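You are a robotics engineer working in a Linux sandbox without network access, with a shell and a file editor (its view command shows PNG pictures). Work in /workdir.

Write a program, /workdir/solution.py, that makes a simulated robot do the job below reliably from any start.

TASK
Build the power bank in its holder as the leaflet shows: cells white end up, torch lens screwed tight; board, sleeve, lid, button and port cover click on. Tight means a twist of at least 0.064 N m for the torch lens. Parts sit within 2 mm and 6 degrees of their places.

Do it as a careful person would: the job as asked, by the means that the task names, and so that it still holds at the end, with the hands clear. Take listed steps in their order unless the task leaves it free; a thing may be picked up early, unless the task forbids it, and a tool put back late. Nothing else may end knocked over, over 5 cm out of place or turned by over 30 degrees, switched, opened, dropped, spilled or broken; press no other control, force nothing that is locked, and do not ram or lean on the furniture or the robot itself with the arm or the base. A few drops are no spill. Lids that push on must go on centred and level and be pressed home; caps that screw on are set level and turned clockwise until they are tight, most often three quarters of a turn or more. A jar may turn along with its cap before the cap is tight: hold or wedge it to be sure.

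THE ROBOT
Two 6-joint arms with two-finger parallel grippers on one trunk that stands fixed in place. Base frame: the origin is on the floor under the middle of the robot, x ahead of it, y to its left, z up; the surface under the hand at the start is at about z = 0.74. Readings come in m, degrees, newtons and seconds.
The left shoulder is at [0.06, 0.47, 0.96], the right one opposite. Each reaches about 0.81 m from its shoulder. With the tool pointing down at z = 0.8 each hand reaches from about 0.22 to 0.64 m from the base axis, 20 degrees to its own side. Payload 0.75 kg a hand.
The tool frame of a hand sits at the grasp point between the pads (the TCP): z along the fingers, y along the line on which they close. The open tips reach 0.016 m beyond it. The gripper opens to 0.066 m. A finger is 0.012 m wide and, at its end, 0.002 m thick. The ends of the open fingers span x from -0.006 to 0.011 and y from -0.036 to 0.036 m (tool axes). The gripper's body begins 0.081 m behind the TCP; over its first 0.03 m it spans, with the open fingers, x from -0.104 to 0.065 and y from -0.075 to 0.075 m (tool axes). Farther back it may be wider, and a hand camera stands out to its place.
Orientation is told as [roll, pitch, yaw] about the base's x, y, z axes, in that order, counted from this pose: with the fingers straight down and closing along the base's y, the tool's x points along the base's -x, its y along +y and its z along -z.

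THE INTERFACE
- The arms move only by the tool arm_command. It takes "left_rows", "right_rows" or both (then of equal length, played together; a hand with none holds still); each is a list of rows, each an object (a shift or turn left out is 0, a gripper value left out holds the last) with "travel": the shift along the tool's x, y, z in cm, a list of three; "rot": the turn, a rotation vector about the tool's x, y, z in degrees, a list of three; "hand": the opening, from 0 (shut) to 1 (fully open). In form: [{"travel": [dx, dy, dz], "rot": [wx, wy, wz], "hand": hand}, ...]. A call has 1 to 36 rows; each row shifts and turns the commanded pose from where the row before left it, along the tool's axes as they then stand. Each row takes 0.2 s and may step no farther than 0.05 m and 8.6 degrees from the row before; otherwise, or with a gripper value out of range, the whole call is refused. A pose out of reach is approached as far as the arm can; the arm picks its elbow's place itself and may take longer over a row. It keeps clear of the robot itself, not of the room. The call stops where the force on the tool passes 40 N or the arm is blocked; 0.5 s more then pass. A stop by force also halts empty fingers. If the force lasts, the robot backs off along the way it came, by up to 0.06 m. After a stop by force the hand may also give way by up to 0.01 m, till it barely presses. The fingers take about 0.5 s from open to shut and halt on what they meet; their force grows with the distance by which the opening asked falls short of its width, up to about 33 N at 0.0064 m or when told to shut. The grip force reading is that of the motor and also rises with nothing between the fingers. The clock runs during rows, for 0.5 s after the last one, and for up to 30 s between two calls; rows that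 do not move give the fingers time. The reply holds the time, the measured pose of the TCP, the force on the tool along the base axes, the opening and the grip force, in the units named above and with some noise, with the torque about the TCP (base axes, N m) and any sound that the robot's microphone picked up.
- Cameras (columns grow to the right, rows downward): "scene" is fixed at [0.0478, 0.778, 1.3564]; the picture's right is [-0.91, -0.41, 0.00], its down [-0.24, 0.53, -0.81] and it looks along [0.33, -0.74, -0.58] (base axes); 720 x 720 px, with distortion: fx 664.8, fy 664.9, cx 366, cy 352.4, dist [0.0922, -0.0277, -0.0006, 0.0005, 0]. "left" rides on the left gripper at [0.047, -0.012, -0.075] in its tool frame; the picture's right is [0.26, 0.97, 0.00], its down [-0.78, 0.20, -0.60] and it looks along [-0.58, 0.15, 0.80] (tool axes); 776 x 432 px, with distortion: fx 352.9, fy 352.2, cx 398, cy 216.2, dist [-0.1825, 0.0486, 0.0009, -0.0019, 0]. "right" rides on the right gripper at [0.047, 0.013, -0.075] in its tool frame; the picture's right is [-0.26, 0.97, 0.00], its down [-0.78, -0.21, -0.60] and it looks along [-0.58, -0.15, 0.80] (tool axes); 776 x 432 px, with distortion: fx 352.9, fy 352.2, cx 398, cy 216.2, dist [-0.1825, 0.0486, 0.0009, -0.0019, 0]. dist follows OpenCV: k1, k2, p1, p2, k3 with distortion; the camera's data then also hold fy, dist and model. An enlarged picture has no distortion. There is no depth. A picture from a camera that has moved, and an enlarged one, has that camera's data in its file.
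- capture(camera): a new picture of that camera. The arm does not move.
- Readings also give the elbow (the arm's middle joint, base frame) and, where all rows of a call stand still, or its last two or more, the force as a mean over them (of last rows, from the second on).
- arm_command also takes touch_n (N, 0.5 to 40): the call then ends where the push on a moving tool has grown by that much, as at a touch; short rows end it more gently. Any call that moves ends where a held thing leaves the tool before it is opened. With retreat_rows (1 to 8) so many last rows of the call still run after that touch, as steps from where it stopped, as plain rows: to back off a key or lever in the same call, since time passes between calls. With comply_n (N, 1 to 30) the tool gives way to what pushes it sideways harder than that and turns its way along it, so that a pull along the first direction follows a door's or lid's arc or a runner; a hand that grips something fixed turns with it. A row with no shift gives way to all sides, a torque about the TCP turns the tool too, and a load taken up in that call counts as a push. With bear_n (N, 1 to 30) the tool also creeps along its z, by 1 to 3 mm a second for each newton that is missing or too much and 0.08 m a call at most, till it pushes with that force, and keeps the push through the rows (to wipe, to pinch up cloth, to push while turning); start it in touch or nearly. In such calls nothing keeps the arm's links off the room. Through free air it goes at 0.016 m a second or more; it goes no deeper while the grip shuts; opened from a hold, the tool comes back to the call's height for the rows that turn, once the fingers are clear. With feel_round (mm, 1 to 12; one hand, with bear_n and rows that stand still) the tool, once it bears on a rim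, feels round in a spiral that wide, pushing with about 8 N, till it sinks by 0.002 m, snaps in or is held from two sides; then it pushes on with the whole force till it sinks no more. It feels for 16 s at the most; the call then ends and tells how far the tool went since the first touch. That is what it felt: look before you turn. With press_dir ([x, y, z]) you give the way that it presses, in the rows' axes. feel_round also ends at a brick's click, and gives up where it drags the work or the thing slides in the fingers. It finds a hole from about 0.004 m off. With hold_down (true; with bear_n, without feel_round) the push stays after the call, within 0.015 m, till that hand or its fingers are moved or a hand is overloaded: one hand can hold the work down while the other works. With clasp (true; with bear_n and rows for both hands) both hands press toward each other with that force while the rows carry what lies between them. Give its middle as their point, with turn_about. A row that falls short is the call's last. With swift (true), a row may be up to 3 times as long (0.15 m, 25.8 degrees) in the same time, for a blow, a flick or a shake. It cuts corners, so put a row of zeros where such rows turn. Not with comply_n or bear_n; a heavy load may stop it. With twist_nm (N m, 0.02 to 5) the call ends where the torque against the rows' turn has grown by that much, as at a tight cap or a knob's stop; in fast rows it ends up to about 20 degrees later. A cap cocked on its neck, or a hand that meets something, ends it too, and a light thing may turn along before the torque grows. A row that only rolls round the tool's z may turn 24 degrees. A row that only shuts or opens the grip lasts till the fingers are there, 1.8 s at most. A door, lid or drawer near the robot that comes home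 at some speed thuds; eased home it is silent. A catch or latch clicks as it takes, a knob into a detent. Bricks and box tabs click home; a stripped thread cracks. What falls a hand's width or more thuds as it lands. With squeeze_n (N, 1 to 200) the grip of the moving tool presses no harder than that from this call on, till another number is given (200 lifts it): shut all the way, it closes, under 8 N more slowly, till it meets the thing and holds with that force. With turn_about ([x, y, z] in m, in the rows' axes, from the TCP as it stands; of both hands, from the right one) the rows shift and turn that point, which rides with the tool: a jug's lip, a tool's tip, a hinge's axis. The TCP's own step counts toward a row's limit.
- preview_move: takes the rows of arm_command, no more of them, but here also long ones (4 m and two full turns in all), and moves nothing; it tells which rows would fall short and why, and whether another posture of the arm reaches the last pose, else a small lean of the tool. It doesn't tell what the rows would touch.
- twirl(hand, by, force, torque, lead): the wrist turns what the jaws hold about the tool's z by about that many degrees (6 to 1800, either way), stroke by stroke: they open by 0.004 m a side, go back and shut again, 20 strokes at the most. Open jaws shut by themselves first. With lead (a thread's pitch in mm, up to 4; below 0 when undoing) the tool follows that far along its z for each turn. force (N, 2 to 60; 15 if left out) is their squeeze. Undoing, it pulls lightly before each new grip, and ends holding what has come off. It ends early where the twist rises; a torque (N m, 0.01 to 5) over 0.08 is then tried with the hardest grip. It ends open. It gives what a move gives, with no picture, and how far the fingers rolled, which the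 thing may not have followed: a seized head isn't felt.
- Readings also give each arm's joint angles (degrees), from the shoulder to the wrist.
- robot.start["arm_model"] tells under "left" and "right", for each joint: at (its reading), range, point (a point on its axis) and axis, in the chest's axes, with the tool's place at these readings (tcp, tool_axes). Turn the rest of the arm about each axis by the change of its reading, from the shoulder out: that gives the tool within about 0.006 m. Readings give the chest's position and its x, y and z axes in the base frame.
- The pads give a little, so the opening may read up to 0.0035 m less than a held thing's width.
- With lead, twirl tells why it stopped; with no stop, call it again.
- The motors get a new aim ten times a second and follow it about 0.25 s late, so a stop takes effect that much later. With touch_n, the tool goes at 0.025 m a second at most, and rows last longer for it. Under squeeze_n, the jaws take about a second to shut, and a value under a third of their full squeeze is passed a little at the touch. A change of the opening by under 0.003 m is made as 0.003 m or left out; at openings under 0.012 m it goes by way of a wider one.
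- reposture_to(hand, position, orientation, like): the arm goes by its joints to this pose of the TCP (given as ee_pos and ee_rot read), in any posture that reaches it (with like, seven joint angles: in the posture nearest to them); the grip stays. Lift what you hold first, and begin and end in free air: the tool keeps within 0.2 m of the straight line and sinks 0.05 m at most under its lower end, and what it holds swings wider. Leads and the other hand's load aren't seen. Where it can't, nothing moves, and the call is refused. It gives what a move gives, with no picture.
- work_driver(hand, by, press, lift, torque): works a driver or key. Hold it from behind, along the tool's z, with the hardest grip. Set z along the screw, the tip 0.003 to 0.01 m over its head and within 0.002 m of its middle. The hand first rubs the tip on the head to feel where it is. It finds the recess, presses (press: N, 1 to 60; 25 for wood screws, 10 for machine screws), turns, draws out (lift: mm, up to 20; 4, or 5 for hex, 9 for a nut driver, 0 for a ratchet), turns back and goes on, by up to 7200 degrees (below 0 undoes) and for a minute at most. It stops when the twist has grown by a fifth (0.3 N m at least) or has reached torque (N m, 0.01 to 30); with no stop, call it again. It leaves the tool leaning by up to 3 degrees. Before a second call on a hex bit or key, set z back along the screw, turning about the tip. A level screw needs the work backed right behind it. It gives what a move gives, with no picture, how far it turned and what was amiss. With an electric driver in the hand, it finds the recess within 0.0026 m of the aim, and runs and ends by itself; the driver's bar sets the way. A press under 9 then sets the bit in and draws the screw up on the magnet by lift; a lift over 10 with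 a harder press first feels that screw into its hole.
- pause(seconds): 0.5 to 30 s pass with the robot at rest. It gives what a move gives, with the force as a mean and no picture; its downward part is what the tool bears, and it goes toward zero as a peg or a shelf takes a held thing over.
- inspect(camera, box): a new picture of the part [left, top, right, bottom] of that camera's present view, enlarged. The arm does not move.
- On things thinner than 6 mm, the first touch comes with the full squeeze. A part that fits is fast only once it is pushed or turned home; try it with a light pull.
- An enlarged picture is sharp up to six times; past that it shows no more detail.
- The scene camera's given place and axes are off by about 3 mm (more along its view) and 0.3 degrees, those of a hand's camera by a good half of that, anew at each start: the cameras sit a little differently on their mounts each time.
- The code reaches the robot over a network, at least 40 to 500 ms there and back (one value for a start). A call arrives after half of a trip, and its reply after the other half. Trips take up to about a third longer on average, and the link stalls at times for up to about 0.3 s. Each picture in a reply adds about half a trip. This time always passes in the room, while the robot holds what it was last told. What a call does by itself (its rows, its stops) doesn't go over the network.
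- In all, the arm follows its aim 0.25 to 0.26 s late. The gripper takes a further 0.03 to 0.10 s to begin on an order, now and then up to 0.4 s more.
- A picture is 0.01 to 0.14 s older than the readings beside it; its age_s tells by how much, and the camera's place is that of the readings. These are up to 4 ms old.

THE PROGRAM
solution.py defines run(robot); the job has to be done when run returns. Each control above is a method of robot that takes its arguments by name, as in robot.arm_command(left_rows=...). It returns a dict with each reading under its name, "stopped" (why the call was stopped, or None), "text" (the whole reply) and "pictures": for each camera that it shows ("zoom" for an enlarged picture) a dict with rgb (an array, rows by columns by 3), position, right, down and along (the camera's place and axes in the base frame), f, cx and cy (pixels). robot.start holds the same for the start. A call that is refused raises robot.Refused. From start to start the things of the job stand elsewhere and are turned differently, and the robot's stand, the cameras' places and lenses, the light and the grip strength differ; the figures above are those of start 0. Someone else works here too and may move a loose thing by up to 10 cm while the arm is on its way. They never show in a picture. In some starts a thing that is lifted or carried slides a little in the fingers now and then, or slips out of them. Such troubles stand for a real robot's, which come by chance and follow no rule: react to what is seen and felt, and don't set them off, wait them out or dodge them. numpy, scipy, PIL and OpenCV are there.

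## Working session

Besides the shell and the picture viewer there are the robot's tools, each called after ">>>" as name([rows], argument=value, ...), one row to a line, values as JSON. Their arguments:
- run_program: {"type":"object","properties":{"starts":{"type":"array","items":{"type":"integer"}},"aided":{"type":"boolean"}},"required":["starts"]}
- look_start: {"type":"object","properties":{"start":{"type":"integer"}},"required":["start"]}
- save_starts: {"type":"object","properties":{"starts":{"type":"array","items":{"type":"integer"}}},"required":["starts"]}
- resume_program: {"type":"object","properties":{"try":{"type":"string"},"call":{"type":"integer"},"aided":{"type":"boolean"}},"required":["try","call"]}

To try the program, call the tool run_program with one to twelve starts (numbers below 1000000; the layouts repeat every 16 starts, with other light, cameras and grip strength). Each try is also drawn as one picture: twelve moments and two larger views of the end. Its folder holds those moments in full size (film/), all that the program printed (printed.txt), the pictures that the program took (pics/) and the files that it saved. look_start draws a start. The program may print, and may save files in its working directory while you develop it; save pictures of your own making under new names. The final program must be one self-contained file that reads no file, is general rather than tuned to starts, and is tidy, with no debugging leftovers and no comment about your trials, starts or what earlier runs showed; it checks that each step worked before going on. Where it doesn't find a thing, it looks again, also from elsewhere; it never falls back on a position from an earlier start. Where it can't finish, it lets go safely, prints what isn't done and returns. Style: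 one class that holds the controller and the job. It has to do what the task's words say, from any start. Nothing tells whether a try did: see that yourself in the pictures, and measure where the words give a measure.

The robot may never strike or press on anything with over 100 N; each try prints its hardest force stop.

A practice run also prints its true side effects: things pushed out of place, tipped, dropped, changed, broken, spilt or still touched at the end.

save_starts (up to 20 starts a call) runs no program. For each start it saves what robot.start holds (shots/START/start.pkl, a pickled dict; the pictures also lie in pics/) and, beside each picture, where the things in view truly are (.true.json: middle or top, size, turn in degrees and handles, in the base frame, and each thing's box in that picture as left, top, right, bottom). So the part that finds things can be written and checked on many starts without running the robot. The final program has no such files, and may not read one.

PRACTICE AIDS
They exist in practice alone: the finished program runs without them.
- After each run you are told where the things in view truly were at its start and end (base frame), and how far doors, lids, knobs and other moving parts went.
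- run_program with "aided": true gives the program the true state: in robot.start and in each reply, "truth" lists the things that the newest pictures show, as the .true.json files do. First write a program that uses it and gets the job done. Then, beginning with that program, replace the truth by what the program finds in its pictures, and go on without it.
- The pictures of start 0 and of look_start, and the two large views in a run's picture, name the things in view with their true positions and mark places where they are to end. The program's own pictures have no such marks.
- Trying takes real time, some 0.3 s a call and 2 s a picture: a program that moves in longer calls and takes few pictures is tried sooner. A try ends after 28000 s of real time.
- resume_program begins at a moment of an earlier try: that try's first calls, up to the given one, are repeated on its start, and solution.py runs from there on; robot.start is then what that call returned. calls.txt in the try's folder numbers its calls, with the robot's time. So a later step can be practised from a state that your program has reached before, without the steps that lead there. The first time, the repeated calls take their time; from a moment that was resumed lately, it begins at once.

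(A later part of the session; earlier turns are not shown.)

```bash
cd /workdir; cat src/f_main.py | head -420
```

```text
# ---------------------------------------------------------------- the builder

SPARE = 0.005
STIFFNESS = np.array([200, 285, 285, 69, 165, 10])
SHOULDER = np.eye(6)[1]
MOST_TRIM = np.r_[[0.006] * 3, [0.7 * DEG] * 3]
LEVEL = np.array([1, 1, 0, 0, 0, 1])
SUNK = 0.0014

# An arm's errors are its joints' offsets and twists of its base, its hand and its camera's mount.
JOINTS, BASE, DRIFT, MOUNT = (slice(6 * k, 6 * k + 6) for k in range(4))
ARM_SPREADS = (np.eye(6) * (2 * DEG) ** 2, spread_of(3, 0.4), spread_of(0.35, 0.06), spread_of((2, 2, 3), 0.25))
PICTURE_SPREAD = spread_of(0.1, 0.1)
SHIFT = spread_of((1.5, 1.5, 0.3), (0.7, 0.7, 1))
NUDGES = (spread_of((2.5, 2.5, 0.5), (1, 1, 2)), spread_of((7, 7, 4), (4, 4, 7)))
SLIPS = ((1.2, 0.3, 1.5, 1), (3, 0.5, 4, 2), (8, 0.5, 14, 2))
DROPS = (spread_of(3, 3), spread_of((12, 12, 8), (6, 6, 14)))
LET_GO = spread_of((1.5, 1.5, 2), 1.5)
MOST_THINGS = 28
RELAY_COST = 7
ROLL, ROLL_COST = 7 * DEG, 9
LEAST_MERIT = 0.3
SURVEY = ((0.3, (0.25, 0.34, 0.43, 0.52, 0.61, 0.70)), (0.06, (0.66, 0.55, 0.45, 0.35, 0.25)))
CLEAR_SIGHT = 22 * DEG
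WHITE_END = 0.15
TWIST = 0.09
SCREW_SQUEEZE = 8

# How far a part may be off its place (mm level, mm up, degrees of tilt and of turn) to be home, on its seat, or near.
HOME, CELL_HOME, ON_SEAT, NEAR = (3, 2.6, 2.6, 3), (5, 6, 6, 180), (3, 7, 8, 7), (14, 14, 20, 20)


def reach_cost(spare):
    return np.where(spare < SPARE, np.inf, (np.maximum(0.04 - spare, 0) / 0.025) ** 2 + (np.maximum(0.012 - spare, 0) / 0.004) ** 2)


def upright_enough(heights):
    """Whether a tool points down and closes about level, by the upward parts of its x, y and z axes."""
    return (heights[..., 2] < -0.4) & (np.abs(heights[..., 1]) < 0.45)


def looseness(shoulder, q):
    """How far each joint droops under the arm's weight, and how far its friction holds it back."""
    T = forward(shoulder, q)[0]
    reach = np.linalg.norm((wrist_of(T) + 0.07 * T[:3, 2] - shoulder)[:2])
    return np.array([0, 2.2 * reach, 0.45, 0, 0, 0]) * DEG, np.array([0.07, 1.65 * reach, 0.25, 0.1, 0.12, 0.1]) * DEG


def slack_scale(slack):
    return np.r_[np.array(slack)[[0, 0, 1]] * MM, np.array(slack)[[2, 2, 3]] * DEG]


class Builder:
    """Keeps a map of the bench and of the arms' own errors, and builds the power bank by it."""

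    def __init__(self, robot):
        self.robot, self.reply = robot, robot.start
        self.things = []
        self.watched = []
        self.snapped = False
        self.failures = []
        self.rehearsed = set()
        self.fixtures = [TRUNK]
        self.bare = np.zeros(PLAN.shape[:2], bool)
        self.spread = np.zeros((48 + 6 * MOST_THINGS,) * 2)
        chest = pose(np.array(self.reply["chest axes"]).T, self.reply["chest position"])
        self.arms = []
        for k, name in enumerate(HANDS):
            read = read_pose(self.reply, name)
            self.arms.append(Record(
                name=name, shoulder=apply(chest, self.reply["arm_model"][name]["point"][1]), aim=read, looked_from=read,
                mount=inverse(read) @ camera_pose(self.reply["pictures"][name]), looks=0, error=np.zeros(24),
                slot=np.arange(24 * k, 24 * k + 24), trim=np.zeros(6), misses=0, wood=None, held=None, grip=None, shaken=False))
            for part, spread in zip((JOINTS, BASE, DRIFT, MOUNT), ARM_SPREADS):
                self.forget(self.arms[k].slot[part], spread)
        for arm in self.arms:
            self.anchor(arm)

    def call(self, control, **arguments):
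        self.reply = getattr(self.robot, control)(**arguments)
        self.listen(self.reply)
        return self.reply

    def listen(self, reply):
        """Notes whether the part at hand was last heard snapping in or popping out."""
        for sound in re.findall(r"\b(snap|pop)\b", reply.get("text", "")):
            self.snapped = sound == "snap"

    # ------------------------------------------------------------ the map

    def forget(self, slot, spread):
        self.spread[slot, :] = self.spread[:, slot] = 0
        self.spread[np.ix_(slot, slot)] = spread

    def loosen(self, thing, spread):
        self.spread[np.ix_(thing.slot, thing.slot)] += spread

    def tie(self, thing, base, spread):
        """Makes the map as sure of a thing as of the base that it stands on, but for the given spread."""
        L = lever(base.pose[:3, 3], thing.pose[:3, 3])
        self.spread[thing.slot, :] = L @ self.spread[base.slot, :]
        self.spread[:, thing.slot] = self.spread[:, base.slot] @ L.T
        self.loosen(thing, spread)

    def play(self, arm, slide, across, pivot, wobbles):
        """The spread of a held part that slides along the pads and across them (mm), pivots (degrees) and wobbles between them."""
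        wobble = wobbles * WOBBLE.get(arm.held.kind, 0.5)
        L = lever(arm.grip.pad, arm.held.in_hand[:3, 3])
        return L @ spread_of((slide, across, slide), (wobble, pivot, wobble)) @ L.T

    def add_thing(self, kind, where, spread):
        first = min(set(range(48, len(self.spread), 6)) - {thing.slot[0] for thing in self.things})
        thing = Record(kind=kind, shape=SHAPES[kind], pose=where, slot=np.arange(first, first + 6), in_hand=None,
                       built=False, seen=None, step=None)
        self.things.append(thing)
        self.forget(thing.slot, spread)
        return thing

    def remove(self, thing):
        self.things = [other for other in self.things if other is not thing]

    def all_of(self, kind):
        return [thing for thing in self.things if thing.kind == kind]

    def reading(self, arm):
        return read_pose(self.reply, arm.name)

    def base_error(self, arm):
        return nudged(pose(None, arm.shoulder), arm.error[BASE]) @ pose(None, -arm.shoulder)

    def tool(self, arm, read=None):
        """Where the tool truly is at a reading, by default the latest."""
        q = joints_for(arm.shoulder, self.reading(arm) if read is None else read) + arm.error[JOINTS]
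        return nudged(self.base_error(arm) @ forward(arm.shoulder, q)[0], arm.error[DRIFT])

    def joints_at(self, arm, T):
        """The joint readings at which the tool truly is at T."""
        return joints_for(arm.shoulder, inverse(self.base_error(arm)) @ nudged(T, -arm.error[DRIFT])) - arm.error[JOINTS]

    def spare(self, arm, T):
        """The reach that is left with the tool truly at T."""
        read = forward(arm.shoulder, self.joints_at(arm, T))[0]
        return min(spare_reach(arm.shoulder, wrist_of(read)), spare_reach(arm.shoulder, wrist_of(T)) + 0.005)

    def in_reach(self, arm, T):
        """T, drawn in toward the shoulder as far as need be."""
        T = drawn_in(arm.shoulder, T)
        return drawn_in(arm.shoulder, T, SPARE + spare_reach(arm.shoulder, wrist_of(T)) - self.spare(arm, T))

    def solids(self, leave_out=(), near=None, within=0.0):
        return [solid for thing in self.things if not any(thing is other for other in leave_out)
                and (near is None or np.linalg.norm((thing.pose[:3, 3] - near)[:2]) < within + KINDS[thing.kind].size[0] * MM / 2)
                for solid in placed_solids(thing)]

    def green_solids(self, grow, leave_out=None):
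        return [solid for thing in self.things if thing.kind in ("cell", "board") and thing is not leave_out
                for solid in placed_solids(thing, grow)]

    def place_view(self, view):
        arm = view.arm
        view.tool = self.tool(arm, view.read)
        view.pose = view.tool @ nudged(arm.mount, arm.error[MOUNT])
        if arm.held:
            arm.held.pose = view.tool @ arm.held.in_hand

    def relative_motion(self, view, thing):
        """How a thing moves against a camera with each number of the map."""
        arm, at, A = view.arm, thing.pose[:3, 3], np.zeros((6, len(self.spread)))
        A[:, arm.slot[MOUNT]] = -lever(view.pose[:3, 3], at) @ turned_axes(view.tool)
        if thing is arm.held:
            A[:, thing.slot] = turned_axes(view.tool)
        else:
            A[:, thing.slot] = np.eye(6)
            A[:, arm.slot[JOINTS]] = -jacobian(arm.shoulder, joints_for(arm.shoulder, view.read) + arm.error[JOINTS], at)
            A[:, arm.slot[BASE]] = -lever(arm.shoulder, at)
            A[:, arm.slot[DRIFT]] = -lever(view.tool[:3, 3], at)
        return A

    def learn(self, found):
        """Carries what a picture showed about one thing over to the whole map."""
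        gain = self.spread @ found.motion.T @ np.linalg.inv(found.before)
        self.spread -= gain @ (found.before - found.spread) @ gain.T
        self.spread = (self.spread + self.spread.T) / 2
        change = gain @ found.twist
        for arm in self.arms:
            arm.error += change[arm.slot]
        for thing in self.things:
            if thing.in_hand is None:
                thing.pose = nudged(thing.pose, change[thing.slot])
            else:
                thing.in_hand = nudged(thing.in_hand, change[thing.slot])

    def examine(self, view, thing, search=None, doubt=np.zeros((6, 6))):
        """Fits a thing to a picture near where the map has it, searching as widely as the map is unsure."""
        A = self.relative_motion(view, thing)
        spread = A @ self.spread @ A.T + A[:, thing.slot] @ doubt @ A[:, thing.slot].T + PICTURE_SPREAD
        middle = (view.pose[:3, 3] + thing.pose[:3, 3]) / 2
        body = changed(thing, others=self.solids([thing], middle, np.linalg.norm((middle - thing.pose[:3, 3])[:2]) + 0.06),
                       green=self.green_solids(0.5 * MM, thing) if thing.kind == "cell" else [])
        found = max((fit(view, changed(body, pose=guess), thing.pose, spread)
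                     for guess in rough_fits(view, body, spread if search is None else search)),
                    key=lambda f: f.share * f.count ** 0.2 * np.exp(-0.01 * f.surprise))
        found.motion, found.before, found.doubt = A, spread, doubt
        width = np.sqrt(np.trace(spread[:3, :3])) if search is None else 0
        if width > WIDE_SEARCH:
            found.good = found.share > (0.9 if width > 2.5 * WIDE_SEARCH else 0.8) and found.count > max(20, 0.5 * found.whole)
        else:
            least = 0.35 if thing.built and found.surprise < 18 and not doubt.any() else 0.55
            found.good = found.share > least and found.count * found.share >= 10
        found.good &= found.surprise < 60 and all(np.linalg.norm(middle_of(other.kind, other.pose) - middle_of(thing.kind, found.pose)) > 0.011
                                                  for other in self.all_of(thing.kind) if other is not thing)
        return found

    def doubts(self, arm, thing):
        """The spreads by which a thing may have moved since it was last seen."""
        if thing is arm.held:
            return [self.play(arm, *slip) for slip in SLIPS]
        if thing.built:
            return () if thing.kind in ("tray", "deep") else (SHIFT,)
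        return () if thing.kind == "holder" else NUDGES

    def match(self, view, thing, watched=False):
        """Looks for a thing near where the map has it, farther off if it is watched, and learns from it if it is there."""
        hull = hull_points(thing.kind)
        if not in_picture(view, project(view, apply(thing.pose, hull))).any():
            return None
        found = self.examine(view, thing)
        for doubt in self.doubts(view.arm, thing):
            settled = found.good and found.surprise < 18
            if (settled and found.share > 0.85 * watched) or not (found.good or watched):
                break
            again = self.examine(view, thing, doubt=doubt)
            if thing.built:
                again.good &= again.share > 0.8 and again.count > 40
            jump = np.linalg.norm(apply(again.pose, hull) - apply(found.pose, hull), axis=1).max() / MM
            if again.good and again.share > (found.share + 0.01 * jump + (0.05 if settled else -0.1) if found.good else min(0.75, found.share + 0.25)):
                found = again
        if found.good and (thing is not view.arm.held or view.arm.shaken or found.doubt.any()):
            view.arm.shaken &= thing is not view.arm.held
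            self.loosen(thing, found.doubt)
            self.learn(found)
            self.place_view(view)
        return found

    def turn_to(self, view):
        """Makes a picture the one that the map learns from; the hand's drift differs from place to place."""
        arm = view.arm
        way = difference(view.read, arm.looked_from)
        kept, drift = np.exp(-0.05 - np.linalg.norm(way[:3]) / 0.15 - np.linalg.norm(way[3:])), arm.slot[DRIFT]
        arm.looked_from = view.read
        arm.error[DRIFT] *= kept
        self.spread[drift, :] *= kept
        self.spread[:, drift] *= kept
        self.spread[np.ix_(drift, drift)] += (1 - kept ** 2) * ARM_SPREADS[2]
        self.place_view(view)

    def picture(self, arm):
        reply = self.robot.capture(camera=arm.name)
        picture = reply["pictures"][arm.name]
        self.listen(reply)
        arm.looks += 1
        arm.mount = nudged(arm.mount, difference(inverse(self.reading(arm)) @ camera_pose(picture), arm.mount) / arm.looks)
        view = make_view(picture, finger_screens(self.reply[arm.name + "_width"], nudged(arm.mount, arm.error[MOUNT])))
        view.arm, view.read, view.wood = arm, camera_pose(picture) @ inverse(arm.mount), arm.wood
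        self.turn_to(view)
        return view

    def look(self, arm):
        """Takes a picture and brings the map into line with it."""
        view = self.picture(arm)
        for thing in sorted(self.things, key=lambda t: -KINDS[t.kind].size[0] / np.linalg.norm(t.pose[:3, 3] - view.pose[:3, 3])):
            thing.seen = self.match(view, thing, any(thing is other for other in self.watched))
        if arm.wood is not None:
            self.chart(view)
        return view

    # ------------------------------------------------------------ finding

    def sightings(self, view, kind):
        """The things of a kind that a picture shows standing on the table and the map hasn't."""
        self.place_view(view)
        sightings = []
        for patch in patches(view, SIGNS[kind], {"cell": 12, "rack": 8}.get(kind, 3)):
            for flip in (0, np.pi) if KINDS[kind].turns == 1 else (0,):
                guess = flat_pose(*patch.place, SIGNS[kind].foot, patch.yaw + flip)
                if self.taken(kind, guess):
                    continue
                thing = self.add_thing(kind, guess, SIGNS[kind].spread)
                found = self.examine(view, thing, spread_of((4, 4, 0.1), (0.1, 0.1, 1 if KINDS[kind].turns == ROUND else 4)))
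                self.remove(thing)
                merit = found.share ** 2 * found.count / (found.count + 0.3 * found.whole) * (0.5 + 0.6 * patch.score)
                if found.share > 0.7 and found.surprise < 20 and found.count > max(25, 0.45 * found.whole) and merit > LEAST_MERIT:
                    sightings.append(Record(view=view, place=inverse(view.pose) @ found.pose, merit=merit))
        return sightings

    def taken(self, kind, where):
        middle = middle_of(kind, where)
        return clearance(middle[None], self.fixtures) < 0 or any(
            (np.abs(apply(inverse(thing.pose), middle)[:2]) < np.array(KINDS[thing.kind].size[:2]) * MM / 2 + 0.003).all()
            for thing in self.things if thing.in_hand is None and (thing.kind, kind) != ("rack", "cell") and not fallen(thing))

    def discover(self, views, kind, near=None):
        """Adds to the map what these pictures show best of a kind, till it has as many as there are; tells whether it found any."""
        missing = self.missing(kind)
        for sighting in sorted([each for view in views for each in self.sightings(view, kind)], key=lambda s: -s.merit):
            self.turn_to(sighting.view)
            seen = sighting.view.pose @ sighting.place
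            where = flat_pose(*seen[:2, 3], SIGNS[kind].foot, yaw_of(seen))
            if self.missing(kind) and not self.taken(kind, where) and (near is None or np.linalg.norm((where - near)[:2, 3]) < 0.16):
                self.adopt(kind, where, SIGNS[kind].spread, sighting.view, views, spread_of(1, 0.5))
        return self.missing(kind) < missing

    def vote(self, view, thing, found):
        """1 if a picture bears a thing out, -1 if it speaks against it, and 0 if it shows too little of it."""
        if found and thing.kind == "cell" and not fallen(thing):
            white = whiteness(view, thing.pose, self.solids([thing]))
            if white is not None:
                return 1 if white > WHITE_END and found.share > 0.5 else -1
        return 0 if not found or found.count <= 0.4 * found.whole else 1 if found.share > 0.6 else -1

    def adopt(self, kind, where, spread, view, views, search=None):
        """Enters a thing in the map if a picture shows it near a pose and the other pictures don't speak against it."""
        self.turn_to(view)
        before = self.spread.copy(), [arm.error.copy() for arm in self.arms], [(thing.pose, thing.in_hand) for thing in self.things]
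        thing = self.add_thing(kind, where, spread)
        found = self.examine(view, thing, search)
        votes = [1 if found.good else -1]
        if found.good:
            self.learn(found)
            for other in sorted(views, key=lambda v: (v.arm is not view.arm, np.linalg.norm(difference(v.read, view.read))))[1:]:
                self.turn_to(other)
                votes.append(self.vote(other, thing, self.match(other, thing)))
        if sum(votes) < 1 + (search is None):
            self.remove(thing)
            self.spread = before[0]
            for arm, error in zip(self.arms, before[1]):
                arm.error = error
            for other, poses in zip(self.things, before[2]):
                other.pose, other.in_hand = poses
            return False
        if kind == "holder":
            self.fixtures += fixtures_round(thing.pose)
        return True

    def missing(self, kind):
        return (10 if kind == "cell" else 1) - len(self.all_of(kind))

    def vantage(self, arm, eye, target, above_axis=CLEAR_SIGHT):
        """The tool's pose at which the camera sees a target from a place, clear of the fingers."""
        sight = unit(np.subtract(target, eye))
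        right = unit(np.cross((1, 0, 0), sight))
        camera = pose(np.c_[right, np.cross(sight, right), sight] @ rot_x(-above_axis), eye)
        return camera @ inverse(arm.mount)

    def view_from(self, arm, goal):
        if min(goal[2, 3], self.tool(arm)[2, 3]) > TABLE + 0.2:
            self.slide(arm, goal, 0.03, opening=FULL_OPENING)
        else:
            self.travel(arm, goal, FULL_OPENING)
        return self.look(arm)

    def survey(self, kinds, offset=0.0):
        """Looks over the whole bench with both hands' cameras."""
        views = []
        for arm in self.arms:
            self.make_room(arm)
            side = np.sign(arm.shoulder[1])
            goals = [self.vantage(arm, (0.22 + 0.3 * (x - 0.24), side * (y + offset), 1.09), (x + offset, side * (y + offset), TABLE))
                     for y, xs in SURVEY for x in xs]
            own = [self.view_from(arm, self.in_reach(arm, goal)) for goal in goals]
            arm.wood = wood_colour(own) if arm.wood is None else arm.wood
            for view in own:
                view.wood = arm.wood
            views += own
        for kind in kinds:
            self.discover(views, kind)
        for view in views:
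            self.place_view(view)
            self.chart(view)
        return views

    def chart(self, view):
        """Notes where a picture shows the bare table."""
        self.bare |= from_above(view, "wood", 0) > 0.6

    def look_round(self, place):
        """Pictures of a place from as far apart as the nearer arm can take them."""
        arm = min(self.arms, key=lambda a: np.linalg.norm(a.shoulder - place))
        self.make_room(arm)
        solids = self.solids() + self.fixtures
        stands = []
        for zenith in np.array([45, 30, 15]) * DEG:
            for azimuth in np.arange(12) * 30 * DEG:
                side = rot_z(azimuth) @ rot_y(zenith) @ UP
                T = self.vantage(arm, place + side * 0.25 / np.cos(zenith) ** 0.5, place, 15 * DEG)
                if self.stance_cost(arm, T, FULL_OPENING, solids, 0) < np.inf and self.gaps(T, FULL_OPENING, solids).min() > 5:
                    stands.append((side, T))
        chosen = stands[:1]
        while len(chosen) < min(5, len(stands)):
            chosen.append(min(stands, key=lambda stand: max(stand[0] @ side for side, _ in chosen)))
        return [self.view_from(arm, T) for _, T in sorted(chosen, key=lambda stand: stand[0][1])]

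    def stray_green(self, views, points):
        """How far the pictures agree (-1 to 1) that something green, which the map hasn't, is at each point."""
        solids, green = self.solids(), self.green_solids(1.5 * MM)
        votes, voters = np.zeros(len(points)), np.ones(len(points))
        for view in views:
            self.place_view(view)
            eye, pixels = view.pose[:3, 3], project(view, points)
            rows = np.flatnonzero(in_picture(view, pixels))
            rows = rows[~out_of_sight(view, points[rows], solids) & ~blocked(2 * points[rows] - eye, eye, green)]
            votes[rows] += 2 * sample(colour_match(view, "green"), pixels[rows]) - 1
            voters[rows] += 1
        return votes / voters

    def discover_fallen(self, views, near):
        """Adds to the map a cell that lies or leans near a place; tells whether there is one."""
        origin = np.r_[near[:2], TABLE]
```

```bash
cd /workdir; sed -n 420,611p src/f_main.py
```

```text
        origin = np.r_[near[:2], TABLE]
        score, middle, axis = best_rod(self.stray_green(views, ROOM.reshape(-1, 3) + origin).reshape(ROOM.shape[:3]))
        ends = [pose(pointing(way), origin + middle) @ pose(None, (0, 0, -0.0325)) for way in (axis, -axis)]
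        if score < 0.15 or not any(self.adopt("cell", end, spread_of(4, (6, 6, 8)), view, views) for view in views for end in ends):
            return False
        cell = self.things[-1]
        ends, others = (cell.pose, cell.pose @ UPENDED), self.solids([cell])
        for view in views:
            self.place_view(view)
        signs = [[white - WHITE_END for view in views if (white := whiteness(view, end, others)) is not None] for end in ends]
        cell.pose = ends[np.argmax([max(each, default=0.05 * end[2, 2]) for each, end in zip(signs, ends)])]
        self.forget(cell.slot, spread_of(2.5, 3))
        return True

    def search_round(self, kind, guesses):
        """Looks for a thing that the map hasn't at some poses and round the first of them; tells whether it was found."""
        near = guesses[0]
        views = self.look_round(middle_of(kind, near))

        def at_guesses(spread):
            return any(self.adopt(kind, guess, spread, view, views) for guess in guesses for view in views)

        return (at_guesses(DROPS[0]) or self.discover(views, kind, near)
                or (kind == "cell" and self.discover_fallen(views, near[:3, 3])) or at_guesses(DROPS[1]))

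    def search(self, kind, guesses=()):
        """Finds a thing that the map hasn't: where it is guessed to be first, then all over the bench."""
        missing = self.missing(kind)
        if guesses and self.search_round(kind, guesses):
            return
        for offset in (0.04, -0.04):
            views = self.survey([kind], offset)
            if kind == "cell" and self.missing(kind) == missing:
                places = PLAN[::2, ::2]
                green = [self.stray_green(views, raised(places.reshape(-1, 2), TABLE + z)) for z in (0.009, 0.026)]
                best = uniform_filter(np.max(green, axis=0).reshape(places.shape[:2]), 5).argmax()
                self.search_round(kind, [flat_pose(*places.reshape(-1, 2)[best], TABLE)])
            if self.missing(kind) < missing:
                return
        raise LookupError(f"the {kind} is nowhere to be seen")

    # ------------------------------------------------------------ moving

    def send(self, arm, aims, opening=None, **options):
        """Commands the arm through poses as it reads them; tells whether it was stopped."""
        steps = [arm.aim]
        for T in aims:
            steps += between(steps[-1], drawn_in(arm.shoulder, T), 0.045, 8 * DEG)
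        stopped = False
        for first in range(1, len(steps), 36):
            rows = []
            for T in steps[first:first + 36]:
                # The robot takes a row to two decimals, so the aim has to add up the rounded rows.
                step = inverse(arm.aim) @ T
                travel, rot = np.round(100 * step[:3, 3], 2), np.round(rotation_vector(step[:3, :3]) / DEG, 2)
                arm.aim = arm.aim @ pose(rotation(rot * DEG), travel / 100)
                rows.append({"travel": travel.tolist(), "rot": rot.tolist()})
            if opening is not None:
                rows[0]["hand"] = float(np.clip(opening / FULL_OPENING, 0, 1))
            stopped = bool(self.call("arm_command", **{arm.name + "_rows": rows}, **options)["stopped"])
            if stopped or "out of reach" in self.reply["text"]:
                arm.aim = self.reading(arm)
                self.anchor(arm)
            if stopped:
                break
        if arm.held:
            arm.held.pose = self.tool(arm) @ arm.held.in_hand
            if opening is None and self.reply[arm.name + "_width"] < arm.grip.width - 0.005:
                raise RuntimeError(f"the {self.detach(arm).kind} left the fingers")
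        return stopped

    def joints(self, arm):
        return joints_for(arm.shoulder, self.reading(arm))

    def aim_for(self, arm, q, drive=0.0):
        """The command that brings the joints to q, each driven against its friction one way or the other (-1 to 1)."""
        droop, friction = looseness(arm.shoulder, q)
        return nudged(forward(arm.shoulder, q + drive * friction - droop)[0], arm.trim)

    def anchor(self, arm):
        """Sets the arm's command, which stops and limits leave unknown, to where the arm stands."""
        aim = drawn_in(arm.shoulder, self.aim_for(arm, self.joints(arm)))
        with suppress(self.robot.Refused):
            self.call("reposture_to", hand=arm.name, position=aim[:3, 3].tolist(), orientation=read_angles(aim),
                      like=self.reply[arm.name + "_joint angles"])
            arm.aim = aim

    def strain(self, arm, point):
        """How far the joints' commands have to lead for a point of the tool to press down with a newton."""
        return jacobian(arm.shoulder, self.joints(arm), apply(self.reading(arm), point))[:3].T @ -UP / STIFFNESS

    def follow(self, arm, path, opening=None, lead=0.0, **options):
        """Moves the tool along true poses, leading each joint by what its friction holds it back."""
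        q, drive, aims = self.joints(arm), np.zeros(6), []
        for T in path:
            step = self.joints_at(arm, T) - q
            q = q + step
            drive = np.clip(drive + 8 * step / looseness(arm.shoulder, q)[1], -1, 1)
            aims.append(self.aim_for(arm, q + lead, drive))
        return self.send(arm, aims + aims[-1:], opening, **options)

    def slide(self, arm, goal, step=0.012, **options):
        return self.follow(arm, between(self.tool(arm), goal, step, 5 * DEG), **options)

    def miss(self, arm, goal, point):
        """The twist from the tool to its goal, told about a point in the tool's axes."""
        return difference(goal @ pose(None, point), self.tool(arm) @ pose(None, point))

    def tap(self, arm, goal, point, depth=0.0, lift=0.005):
        """Comes down on a pose, or so much past it, by the shoulder alone, which repeats far better than a move of all joints."""
        q = self.joints_at(arm, goal)
        rate = jacobian(arm.shoulder, q, apply(goal, point))[2, 1]
        high, low = (q + SHOULDER * height / rate for height in (lift, -depth))
        self.send(arm, [self.aim_for(arm, high, -SHOULDER)] * 2
                  + [self.aim_for(arm, low + share * (high - low), SHOULDER) for share in (1, 0.5, 0, 0)])

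    def correct(self, arm, miss, point):
        """Makes later commands at this place allow for a part of a miss; the rest is chance."""
        tool = self.tool(arm)
        arm.misses += 1
        arm.trim = np.clip(arm.trim + max(1 / (arm.misses + 0.8), 0.3) * lever(apply(tool, point), tool[:3, 3]) @ miss, -MOST_TRIM, MOST_TRIM)

    def steer(self, arm, goal, slack, point=TIP_MIDDLE, tries=6):
        """Brings the tool to its goal in free air, within the slack (mm level, mm up, degrees of tilt and of turn)."""
        for _ in range(tries):
            self.tap(arm, goal, point)
            miss = self.miss(arm, goal, point)
            self.correct(arm, miss, point)
            if np.abs(miss / slack_scale(slack)).max() < 1:
                return True
        return False

    def outline_points(self, arm, opening):
        points = [finger_points(opening), BODY_POINTS]
        if arm.held:
            points.append(apply(arm.held.in_hand, hull_points(arm.held.kind)))
        return np.vstack(points)

    def way(self, arm, start, goal, pull=0.0):
        """Poses on the straight line to a goal, turning as the joints do; pull bows the line toward the robot."""
        a, b = (joints_for(arm.shoulder, T) for T in (start, goal))
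        count = int(max(np.abs(b - a).sum() / (9 * DEG), np.linalg.norm(difference(start, goal)[:3]) / 0.03)) + 1
        return [self.in_reach(arm, pose(forward(arm.shoulder, a + share * (b - a))[0][:3, :3],
                                        (1 - share) * start[:3, 3] + share * goal[:3, 3] - (pull * np.sin(np.pi * share), 0, 0)))
                for share in np.linspace(0, 1, count + 1)]

    def route(self, arm, goal):
        """A way to the goal that goes up, across above everything, and down."""
        start = self.tool(arm)
        points = self.outline_points(arm, FULL_OPENING)
        solids = self.solids([arm.held]) + self.fixtures
        best = (-np.inf, None)
        for rise in np.arange(0, 0.16, 0.02):
            for pull in (0, 0.05):
                ends = []
                for T in (start, goal):
                    height = max(start[2, 3], goal[2, 3], TABLE + 0.085 - (apply(T, points)[:, 2].min() - T[2, 3])) + rise
                    ends.append(self.in_reach(arm, shifted(T, (0, 0, height - T[2, 3]))))
                across = self.way(arm, *ends, pull)
                swept = np.vstack([apply(T, points) for T in across])
                margin = min(clearance(swept, solids), swept[:, 2].min() - TABLE - 0.05)
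                if margin > best[0] + 0.002:
                    best = (margin, across)
                if best[0] > 0.02:
                    break
            if best[0] > 0.02:
                break
        across = best[1]
        return between(start, across[0], 0.025, 8 * DEG) + across + across[-1:] + between(across[-1], goal, 0.02, 8 * DEG)

    def travel(self, arm, goal, opening=None):
        arm.trim, arm.misses = np.zeros(6), 0
        self.anchor(arm)
        return self.follow(arm, self.route(arm, goal), opening)

    def park(self, arm):
        side = np.sign(arm.shoulder[1])
        rest = pose(rot_z(-side * 30 * DEG) @ DOWN, arm.shoulder + (0.26, -side * 0.06, 0.03))
        if np.linalg.norm(difference(rest, self.tool(arm))[:3]) > 0.03:
            self.travel(arm, rest)

    def make_room(self, arm):
        for other in self.arms:
            if other is not arm:
                self.park(other)

    def set_fingers(self, arm, opening, **options):
        return self.send(arm, [arm.aim] * 3, opening, **options)

    def rise(self, arm, height, step=0.012):
        self.slide(arm, self.in_reach(arm, shifted(self.tool(arm), height * UP)), step)
```

```bash
cd /workdir; sed -n 1,330p src/g_job.py
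```

```text
    # ------------------------------------------------------------ planning

    def gaps(self, T, opening, solids):
        """How far the fingers and the gripper's body stay from the solids and the table, as shares of what they need."""
        fingers, body = apply(T, finger_points(opening)), apply(T, BODY_POINTS)
        return np.array([min(clearance(fingers, solids), fingers[:, 2].min() - TABLE + 0.005) / 0.0015,
                         min(clearance(body, solids), body[:, 2].min() - TABLE) / 0.006])

    def stance_cost(self, arm, T, opening, solids, rise):
        """What it costs to stand at T and rise from there; infinite where the arm can't or would touch something."""
        q = joints_for(arm.shoulder, T)
        if wrist_of(T)[0] < 0.2 or abs(q[3]) > 75 * DEG or not 12 * DEG < q[4] < 118 * DEG or abs(q[5]) > 167 * DEG:
            return np.inf
        spare = min(self.spare(arm, T), self.spare(arm, shifted(T, rise * UP)))
        if spare < SPARE or (gaps := self.gaps(T, opening, solids)).min() < 1:
            return np.inf
        return reach_cost(spare) + np.sum(3 / gaps ** 2) + 0.1 * q[5] ** 2 + (T[2, 1] / 0.2) ** 2

    def obstacles(self, near, *leave_out):
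        return self.solids(leave_out, near[:3, 3], 0.22) + self.fixtures

    def stances(self, arm, part, task=None, ignore=()):
        """For each grip, the cost and pose of the best stance where a task lets go of the part, or else where it stands."""
        where, rise = part.pose, 0.02
        if task:
            where, rise = shifted(self.canted(task), max(task.leave, 0) * UP), task.top + 0.008 - max(task.leave, 0)
        solids = self.obstacles(where, part, *ignore)
        found = [(np.inf, None)] * len(grips_of(part.kind))
        for roll in (0.0,) if task or KINDS[part.kind].turns == ROUND else (0.0, ROLL, -ROLL):
            extra = ROLL_COST * abs(roll) / ROLL
            for k, (grip, holds) in enumerate(zip(grips_of(part.kind), holds_of(part.kind, roll))):
                if found[k][0] > extra and (grip.precise or not (task and task.base)):
                    tools = where @ holds
                    for T in tools[(spare_reach(arm.shoulder, wrist_of(tools)) > 0) & upright_enough(tools[:, 2])]:
                        found[k] = min(found[k], (extra + self.stance_cost(arm, T, grip.opening, solids, rise), T), key=lambda s: s[0])
        return found

    def best_carry(self, arm, part, task, starts, ends):
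        """The cheapest grip with which one arm takes the part from the one set of stances to the other."""
        grips = grips_of(part.kind)
        tried = [carry.grip for carry in self.failures if carry.arm is arm]
        costs = [grip.cost + start[0] + end[0] + sum(2 * (other is grip) + (abs(other.lean - grip.lean) < 10 * DEG) for other in tried)
                 for grip, start, end in zip(grips, starts, ends)]
        best = int(np.argmin(costs))
        return Record(cost=costs[best], arm=arm, part=part, task=task, grip=grips[best], pick=starts[best][1], place=ends[best][1])

    def free_spots(self, part):
        """The poses in which a part could be put on the bare table, in the middle of the bench."""
        length, width, height = KINDS[part.kind].size
        if KINDS[part.kind].turns != ROUND:
            return self.free_places(part, length, width, np.arange(0, 360 / KINDS[part.kind].turns, 15))
        spots = self.free_places(part, length + 10, width + 10, [0])
        if part.kind == "cell" and fallen(part):
            spots += [spot @ LYING for spot in self.free_places(part, height + 10, width + 25, np.arange(0, 360, 30))]
        return spots

    def free_places(self, part, length, width, yaws):
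        front = self.all_of("holder")[0].pose[0, 3] - 0.21
        rim = raised(oblong(length + 16, width + 16, -0.8, step=8)[0], 0) * MM
        area = np.vstack([rim * share for share in (1, 0.65, 0.3)])
        spots = np.array([flat_pose(x, y, TABLE, yaw * DEG)
                          for x in front + np.arange(0.03, 0.3, 0.02) for y in np.arange(-0.34, 0.41, 0.02) for yaw in yaws])
        cells = np.round((np.einsum("sij,pj->spi", spots[:, :2, :3], area) + spots[:, None, :2, 3] - PLAN[0, 0]) / PLAN_STEP).astype(int)
        return [spot for spot in spots[self.bare[cells[..., 0], cells[..., 1]].all(1)]
                if clearance(apply(spot, area) + 0.005 * UP, self.solids([part], spot[:3, 3], 0.09) + self.fixtures) > 0.002]

    def relay(self, part, starts, ends=None, limit=np.inf, ignore=(), keep_clear=None):
        """The first half of the cheapest way by a stop on the table, with the cost of the whole; None if it passes the limit."""
        best, spots, grips, holds = None, np.array(self.free_spots(part)), grips_of(part.kind), holds_of(part.kind)
        if not len(spots):
            return None
        ends = ends or [[(0.0, None)] * len(grips)] * 2
        wrists = np.einsum("sij,gtj->sgti", spots[:, :3, :3], wrist_of(holds)) + spots[:, None, None, :3, 3]
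        usable = upright_enough(np.einsum("sj,gtjk->sgtk", spots[:, 2, :3], holds[..., :3, :3])) & (wrists[..., 0] > 0.2)
        reach = [reach_cost(np.where(usable, spare_reach(arm.shoulder, wrists), 0).max(-1) - 0.005) + [grip.cost for grip in grips]
                 for arm in self.arms]
        first, second = (np.array([(r + [cost for cost, _ in each]).min(1) for r, each in zip(reach, stances)]) for stances in (starts, ends))
        hopes = first.min(0) + second.min(0) + RELAY_COST
        if keep_clear is not None:
            hopes[np.linalg.norm(spots[:, None, :2, 3] - keep_clear[:, :2], axis=-1).min(1) < KINDS[part.kind].size[0] * MM / 2 + 0.03] = np.inf
        for tried in range(40):
            index = hopes.argmin()
            if hopes[index] + 1 >= limit or (best and tried >= 10):
                break
            giver, taker = first[:, index].argmin(), second[:, index].argmin()
            task = changed(RECIPES["table"], base=None, offset=spots[index])
            there = {k: self.stances(self.arms[k], part, task, ignore) for k in {giver, taker}}
            carry = self.best_carry(self.arms[giver], part, task, starts[giver], there[giver])
            carry.then = self.best_carry(self.arms[taker], part, task, there[taker], ends[taker])
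            carry.cost += RELAY_COST + carry.then.cost
            if carry.cost < limit:
                best, limit = carry, carry.cost
            alike = (spots[:, :3, :3] * spots[index, :3, :3]).sum((1, 2)) > 2.8
            hopes[alike & (np.linalg.norm(spots[:, :2, 3] - spots[index, :2, 3], axis=1) < 0.03)] = np.inf
        return best

    def cheapest(self, part, task, ignore=()):
        """The best first carry toward a part's place, direct or by a stop on the table."""
        starts = [self.stances(arm, part, None, ignore) for arm in self.arms]
        ends = [self.stances(arm, part, task, ignore) for arm in self.arms]
        direct = min((self.best_carry(arm, part, task, *pair) for arm, *pair in zip(self.arms, starts, ends)), key=lambda c: c.cost)
        direct.then = direct
        if direct.cost < RELAY_COST + 1:
            return direct
        carry = self.relay(part, starts, ends, direct.cost, ignore) or direct
        if carry.cost == np.inf and part.kind == "cell" and fallen(part):
            anywhere = [[(0.0 if grip.precise else np.inf, None) for grip in grips_of(part.kind)]] * 2
            return self.relay(part, starts, anywhere, np.inf, ignore) or direct
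        return carry

    def plan(self, part, task):
        """The next carry that helps a part to its place: of the part itself, or of one that stands in its way; None if there is none."""
        carries = [self.cheapest(part, changed(task, cant=cant * DEG)) for cant in task.cants]
        carry = carries[np.argmin([each.cost + 0.6 * cant for each, cant in zip(carries, task.cants)])]
        if carry.cost < np.inf:
            return carry
        loose = [thing for thing in self.things if thing.kind not in ("holder", "rack") and not thing.built and thing is not part]
        wish = self.cheapest(part, task, loose)
        if wish.cost < np.inf:
            needs = [(T, each.grip.opening) for T, each in ((wish.pick, wish), (wish.then.place, wish.then)) if T is not None]
            keep_clear = np.vstack([apply(T, np.vstack([finger_points(opening), BODY_POINTS])) for T, opening in needs])
            gaps = [min(self.gaps(T, opening, placed_solids(thing)).min() for T, opening in needs) for thing in loose]
            for thing in [loose[k] for k in np.argsort(gaps) if gaps[k] < 1]:
                if carry := self.relay(thing, [self.stances(arm, thing) for arm in self.arms], keep_clear=keep_clear):
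                    return carry
        return None

    def early_fetch(self):
        """A carry that brings out a part which the finished stack would hem in; None if there is no such part."""
        holder, fixtures = self.all_of("holder")[0], self.fixtures
        stack = placed_solids(Record(shape=[block(114, 51, 0, 96)], pose=holder.pose))
        for part in self.things:
            if part.kind in LATE_PARTS and np.linalg.norm((part.pose - holder.pose)[:2, 3]) < 0.14:
                now = [self.stances(arm, part) for arm in self.arms]
                self.fixtures = fixtures + stack
                later = [self.stances(arm, part) for arm in self.arms]
                first, second = (min(cost + grip.cost for each in stances for (cost, _), grip in zip(each, grips_of(part.kind)))
                                 for stances in (now, later))
                carry = self.relay(part, now) if second > first + RELAY_COST else None
                self.fixtures = fixtures
                if carry:
                    return carry
        return None

    # ------------------------------------------------------------ picking

    def attach(self, arm, part, grip):
        """Enters a part in the map as held: the fingers have set it square and midway between them."""
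        tool = self.tool(arm)
        meant = inverse(tool) @ likest(part.kind, part.pose, grip.pose, tool)
        square, pad = rotation(np.cross(meant[:3, 1], (0, 1, 0))), apply(meant, grip.pad)
        part.in_hand = pose(square, pad * (1, 0, 1) - square @ pad) @ inverse(tool) @ part.pose
        arm.held, arm.grip, arm.shaken = part, grip, True
        self.forget(part.slot, self.play(arm, 0.7, 0.4, 0.8, 1))

    def jostle(self, arm, task):
        """Allows for a touch having moved the held part in the fingers, and what is built."""
        if arm.held and arm.held.kind not in SMALL_PARTS:
            self.loosen(arm.held, self.play(arm, 0.2, 0.05, 0.5, 0.15))
            arm.shaken = True
        for thing in self.things:
            if thing.built and thing.kind != "tray":
                self.loosen(thing, task.jostle ** 2 * spread_of((1, 1, 0.2), 0.7))

    def detach(self, arm):
        part = arm.held
        part.in_hand = arm.held = None
        self.forget(part.slot, DROPS[0])
        return part

    def approach(self, arm, goal, opening=None):
        """Goes to a pose by way of a look from above it; goal gives that pose as the map has it."""
        self.make_room(arm)
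        room = TABLE + 0.085 - apply(goal(), self.outline_points(arm, FULL_OPENING))[:, 2].min()
        self.travel(arm, self.in_reach(arm, shifted(goal(), max(room, 0) * UP)), opening)
        self.look(arm)
        if room > 0.01:
            self.slide(arm, goal())
            self.look(arm)

    def confirm(self, arm, thing):
        """Makes sure that the last picture showed a thing, looking again from a little higher if it didn't."""
        if not (thing.seen and thing.seen.good):
            self.rise(arm, 0.02)
            self.look(arm)
        if not (thing.seen and thing.seen.good):
            raise RuntimeError(f"the {thing.kind} isn't where it should be")

    def rehearse(self, carry):
        """Looks at a part's place with the empty hand, as the part will hide it."""
        solids = self.obstacles(carry.place)
        for back in np.arange(0.01, 0.1, 0.005):
            T = shifted(carry.place, back * (UP - carry.place[:3, 2]) / 2)
            if self.gaps(T, FULL_OPENING, solids)[0] > 7:
                break
        hold = inverse(self.goal(carry.task)) @ T
        self.approach(carry.arm, lambda: self.goal(carry.task) @ hold, FULL_OPENING)

    def grasp(self, arm, part, grip, goal, **options):
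        """Shuts the fingers on a part at a pose of the tool."""
        slack = (1.7, grip.leeway, 1.3, 1.8)
        if not self.steer(arm, goal, slack, tries=12) and np.abs(self.miss(arm, goal, TIP_MIDDLE) / slack_scale(slack)).max() > 3:
            raise RuntimeError(f"the fingers don't get round the {part.kind}")
        self.set_fingers(arm, 0, **options)
        if abs(self.reply[arm.name + "_width"] + 0.0012 - grip.width) > 0.003:
            self.set_fingers(arm, grip.opening, squeeze_n=200)
            raise RuntimeError(f"the fingers missed the {part.kind}")
        self.attach(arm, part, grip)

    def pick(self, carry):
        arm, part = carry.arm, carry.part
        hold = inverse(part.pose) @ carry.pick

        def above(height):
            T = likest(part.kind, part.pose, hold, carry.pick)
            too_low = TABLE - 0.3 * MM - apply(T, finger_points(carry.grip.opening))[:, 2].min()
            return shifted(T, (height + max(too_low, 0)) * UP)

        self.approach(arm, lambda: above(0.035), carry.grip.opening)
        self.confirm(arm, part)
        self.slide(arm, above(0.006))
        self.look(arm)
        self.grasp(arm, part, carry.grip, above(0))
        if not self.on_seat(part, carry.task):
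            self.rise(arm, 0.035)
        self.look(arm)
        self.confirm(arm, part)

    # ------------------------------------------------------------ placing

    def goal(self, task):
        """The pose at which a task's part is to end: level over its base, or as given on the table."""
        if not task.base:
            return task.offset
        entry = task.base.pose @ shifted(task.offset, task.entry * UP)
        return flat_pose(*(entry[:3, 3] - task.entry * UP), yaw_of(entry))

    def canted(self, task):
        """A task's goal, tilted about the edge that is next to the robot."""
        return nudged(self.goal(task), np.array([0, 0, 0.022 * np.sin(task.cant), 0, -task.cant, 0]))

    def within(self, part, task, slack):
        """Whether a part stands at its goal within the slack."""
        miss = difference(part.pose, likest(part.kind, self.goal(task), np.eye(4), part.pose))
        return np.abs(miss / slack_scale(slack)).max() < 1

    def on_seat(self, part, task):
        """Whether a part that snaps on stands where it only has to be worked home."""
        return task.force and self.within(part, task, ON_SEAT)

    def above(self, carry, height):
        """The tool's pose that holds the part so high over its goal."""
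        return likest(carry.part.kind, shifted(self.canted(carry.task), height * UP), inverse(carry.part.in_hand), carry.place)

    def height(self, carry):
        """How far the part stands above its goal."""
        return carry.part.pose[2, 3] - self.canted(carry.task)[2, 3]

    def hover(self, carry, height):
        """Takes a look with the held part at a height above its goal."""
        self.slide(carry.arm, self.above(carry, height), 0.006)
        self.look(carry.arm)

    def land(self, carry, height, attempt=0, depth=0.004):
        """Sets the held part down on what it meets at a height above its goal, farther round with each attempt; gives its miss."""
        arm, point = carry.arm, carry.part.in_hand[:3, 3]
        goal = shifted(self.above(carry, height), rot_z(2.4 * attempt)[:, 0] * 0.4 * MM * np.sqrt(max(attempt - 2, 0)))
        self.tap(arm, goal, point, depth)
        self.jostle(arm, carry.task)
        return self.miss(arm, goal, point) * LEVEL

    def lower(self, carry, to):
        """Lowers the held part straight down, harder where it sticks, to a height above its goal; tells whether it got there."""
        arm, point, stalls = carry.arm, carry.part.in_hand[:3, 3], 0
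        line = shifted(self.tool(arm), -self.height(carry) * UP)
        while (height := self.height(carry)) > to + 0.002 and stalls < 3:
            goal = shifted(line, max(height - 0.006, to - 0.002) * UP)
            self.slide(arm, goal, 0.003, lead=2.5 * stalls * self.strain(arm, point))
            self.jostle(arm, carry.task)
            if self.height(carry) > height - 0.002:
                stalls += 1
            elif stalls:
                stalls -= 1
            else:
                self.correct(arm, self.miss(arm, goal, point), point)
        return stalls < 3

    def enter(self, carry, rim, depth):
        """Works the held part past a rim and on down to a depth, both as heights above its goal."""
        landings, sunk = [rim], False
        for attempt in range(36):
            if sunk or attempt % 3 == 0:
                self.hover(carry, rim + 0.006)
            level = np.clip(np.median(landings), rim - 0.003, rim)
            miss = self.land(carry, level, attempt)
            landings.append(self.height(carry))
            sunk, trim = landings[-1] < level - SUNK, carry.arm.trim
            if sunk and self.lower(carry, depth):
                return
            carry.arm.trim = trim
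            self.correct(carry.arm, miss, carry.part.in_hand[:3, 3])
        raise RuntimeError(f"the {carry.part.kind} doesn't go in")

    def centre(self, carry, height):
        """Sets the held part down again and again till it stands right over its goal."""
        for attempt in range(30):
            if attempt % 6 == 0:
                self.hover(carry, height + 0.006)
            miss = self.land(carry, height)
            if np.abs(miss / slack_scale(carry.task.slack)).max() < 1 + attempt / 20:
                return
            self.correct(carry.arm, miss, carry.part.in_hand[:3, 3])
        raise RuntimeError(f"the {carry.part.kind} can't be centred")

    def engage(self, carry, beside, inside):
        """Sets the held part down again and again till it is in a close fit, and pushes it home if it snaps."""
        arm, task, pushed = carry.arm, carry.task, True
        mark, highest = carry.part.in_hand[:3, 3], -np.inf
        for attempt in range(36):
            if pushed or attempt % 4 == 0:
                self.hover(carry, beside + 0.006)
            point, gate = carry.part.in_hand[:3, 3], (beside + inside) / 2 + min(attempt, 14) * 0.1 * MM
            miss = self.land(carry, beside, max(attempt - 4, 0), 0.006)
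            off = np.abs(miss / slack_scale(task.slack)).max()
            highest = max(highest, apply(self.reading(arm), mark)[2])
            pushed = centred = off < 1.2 + 0.05 * attempt
            if centred and self.height(carry) > gate:
                self.push(arm, task, 9, point)
            sunk = apply(self.reading(arm), mark)[2] < highest - 0.55 * (beside - inside) and self.height(carry) < beside - MM
            if (centred and self.height(carry) < gate) or (sunk and off < 3.5):
```

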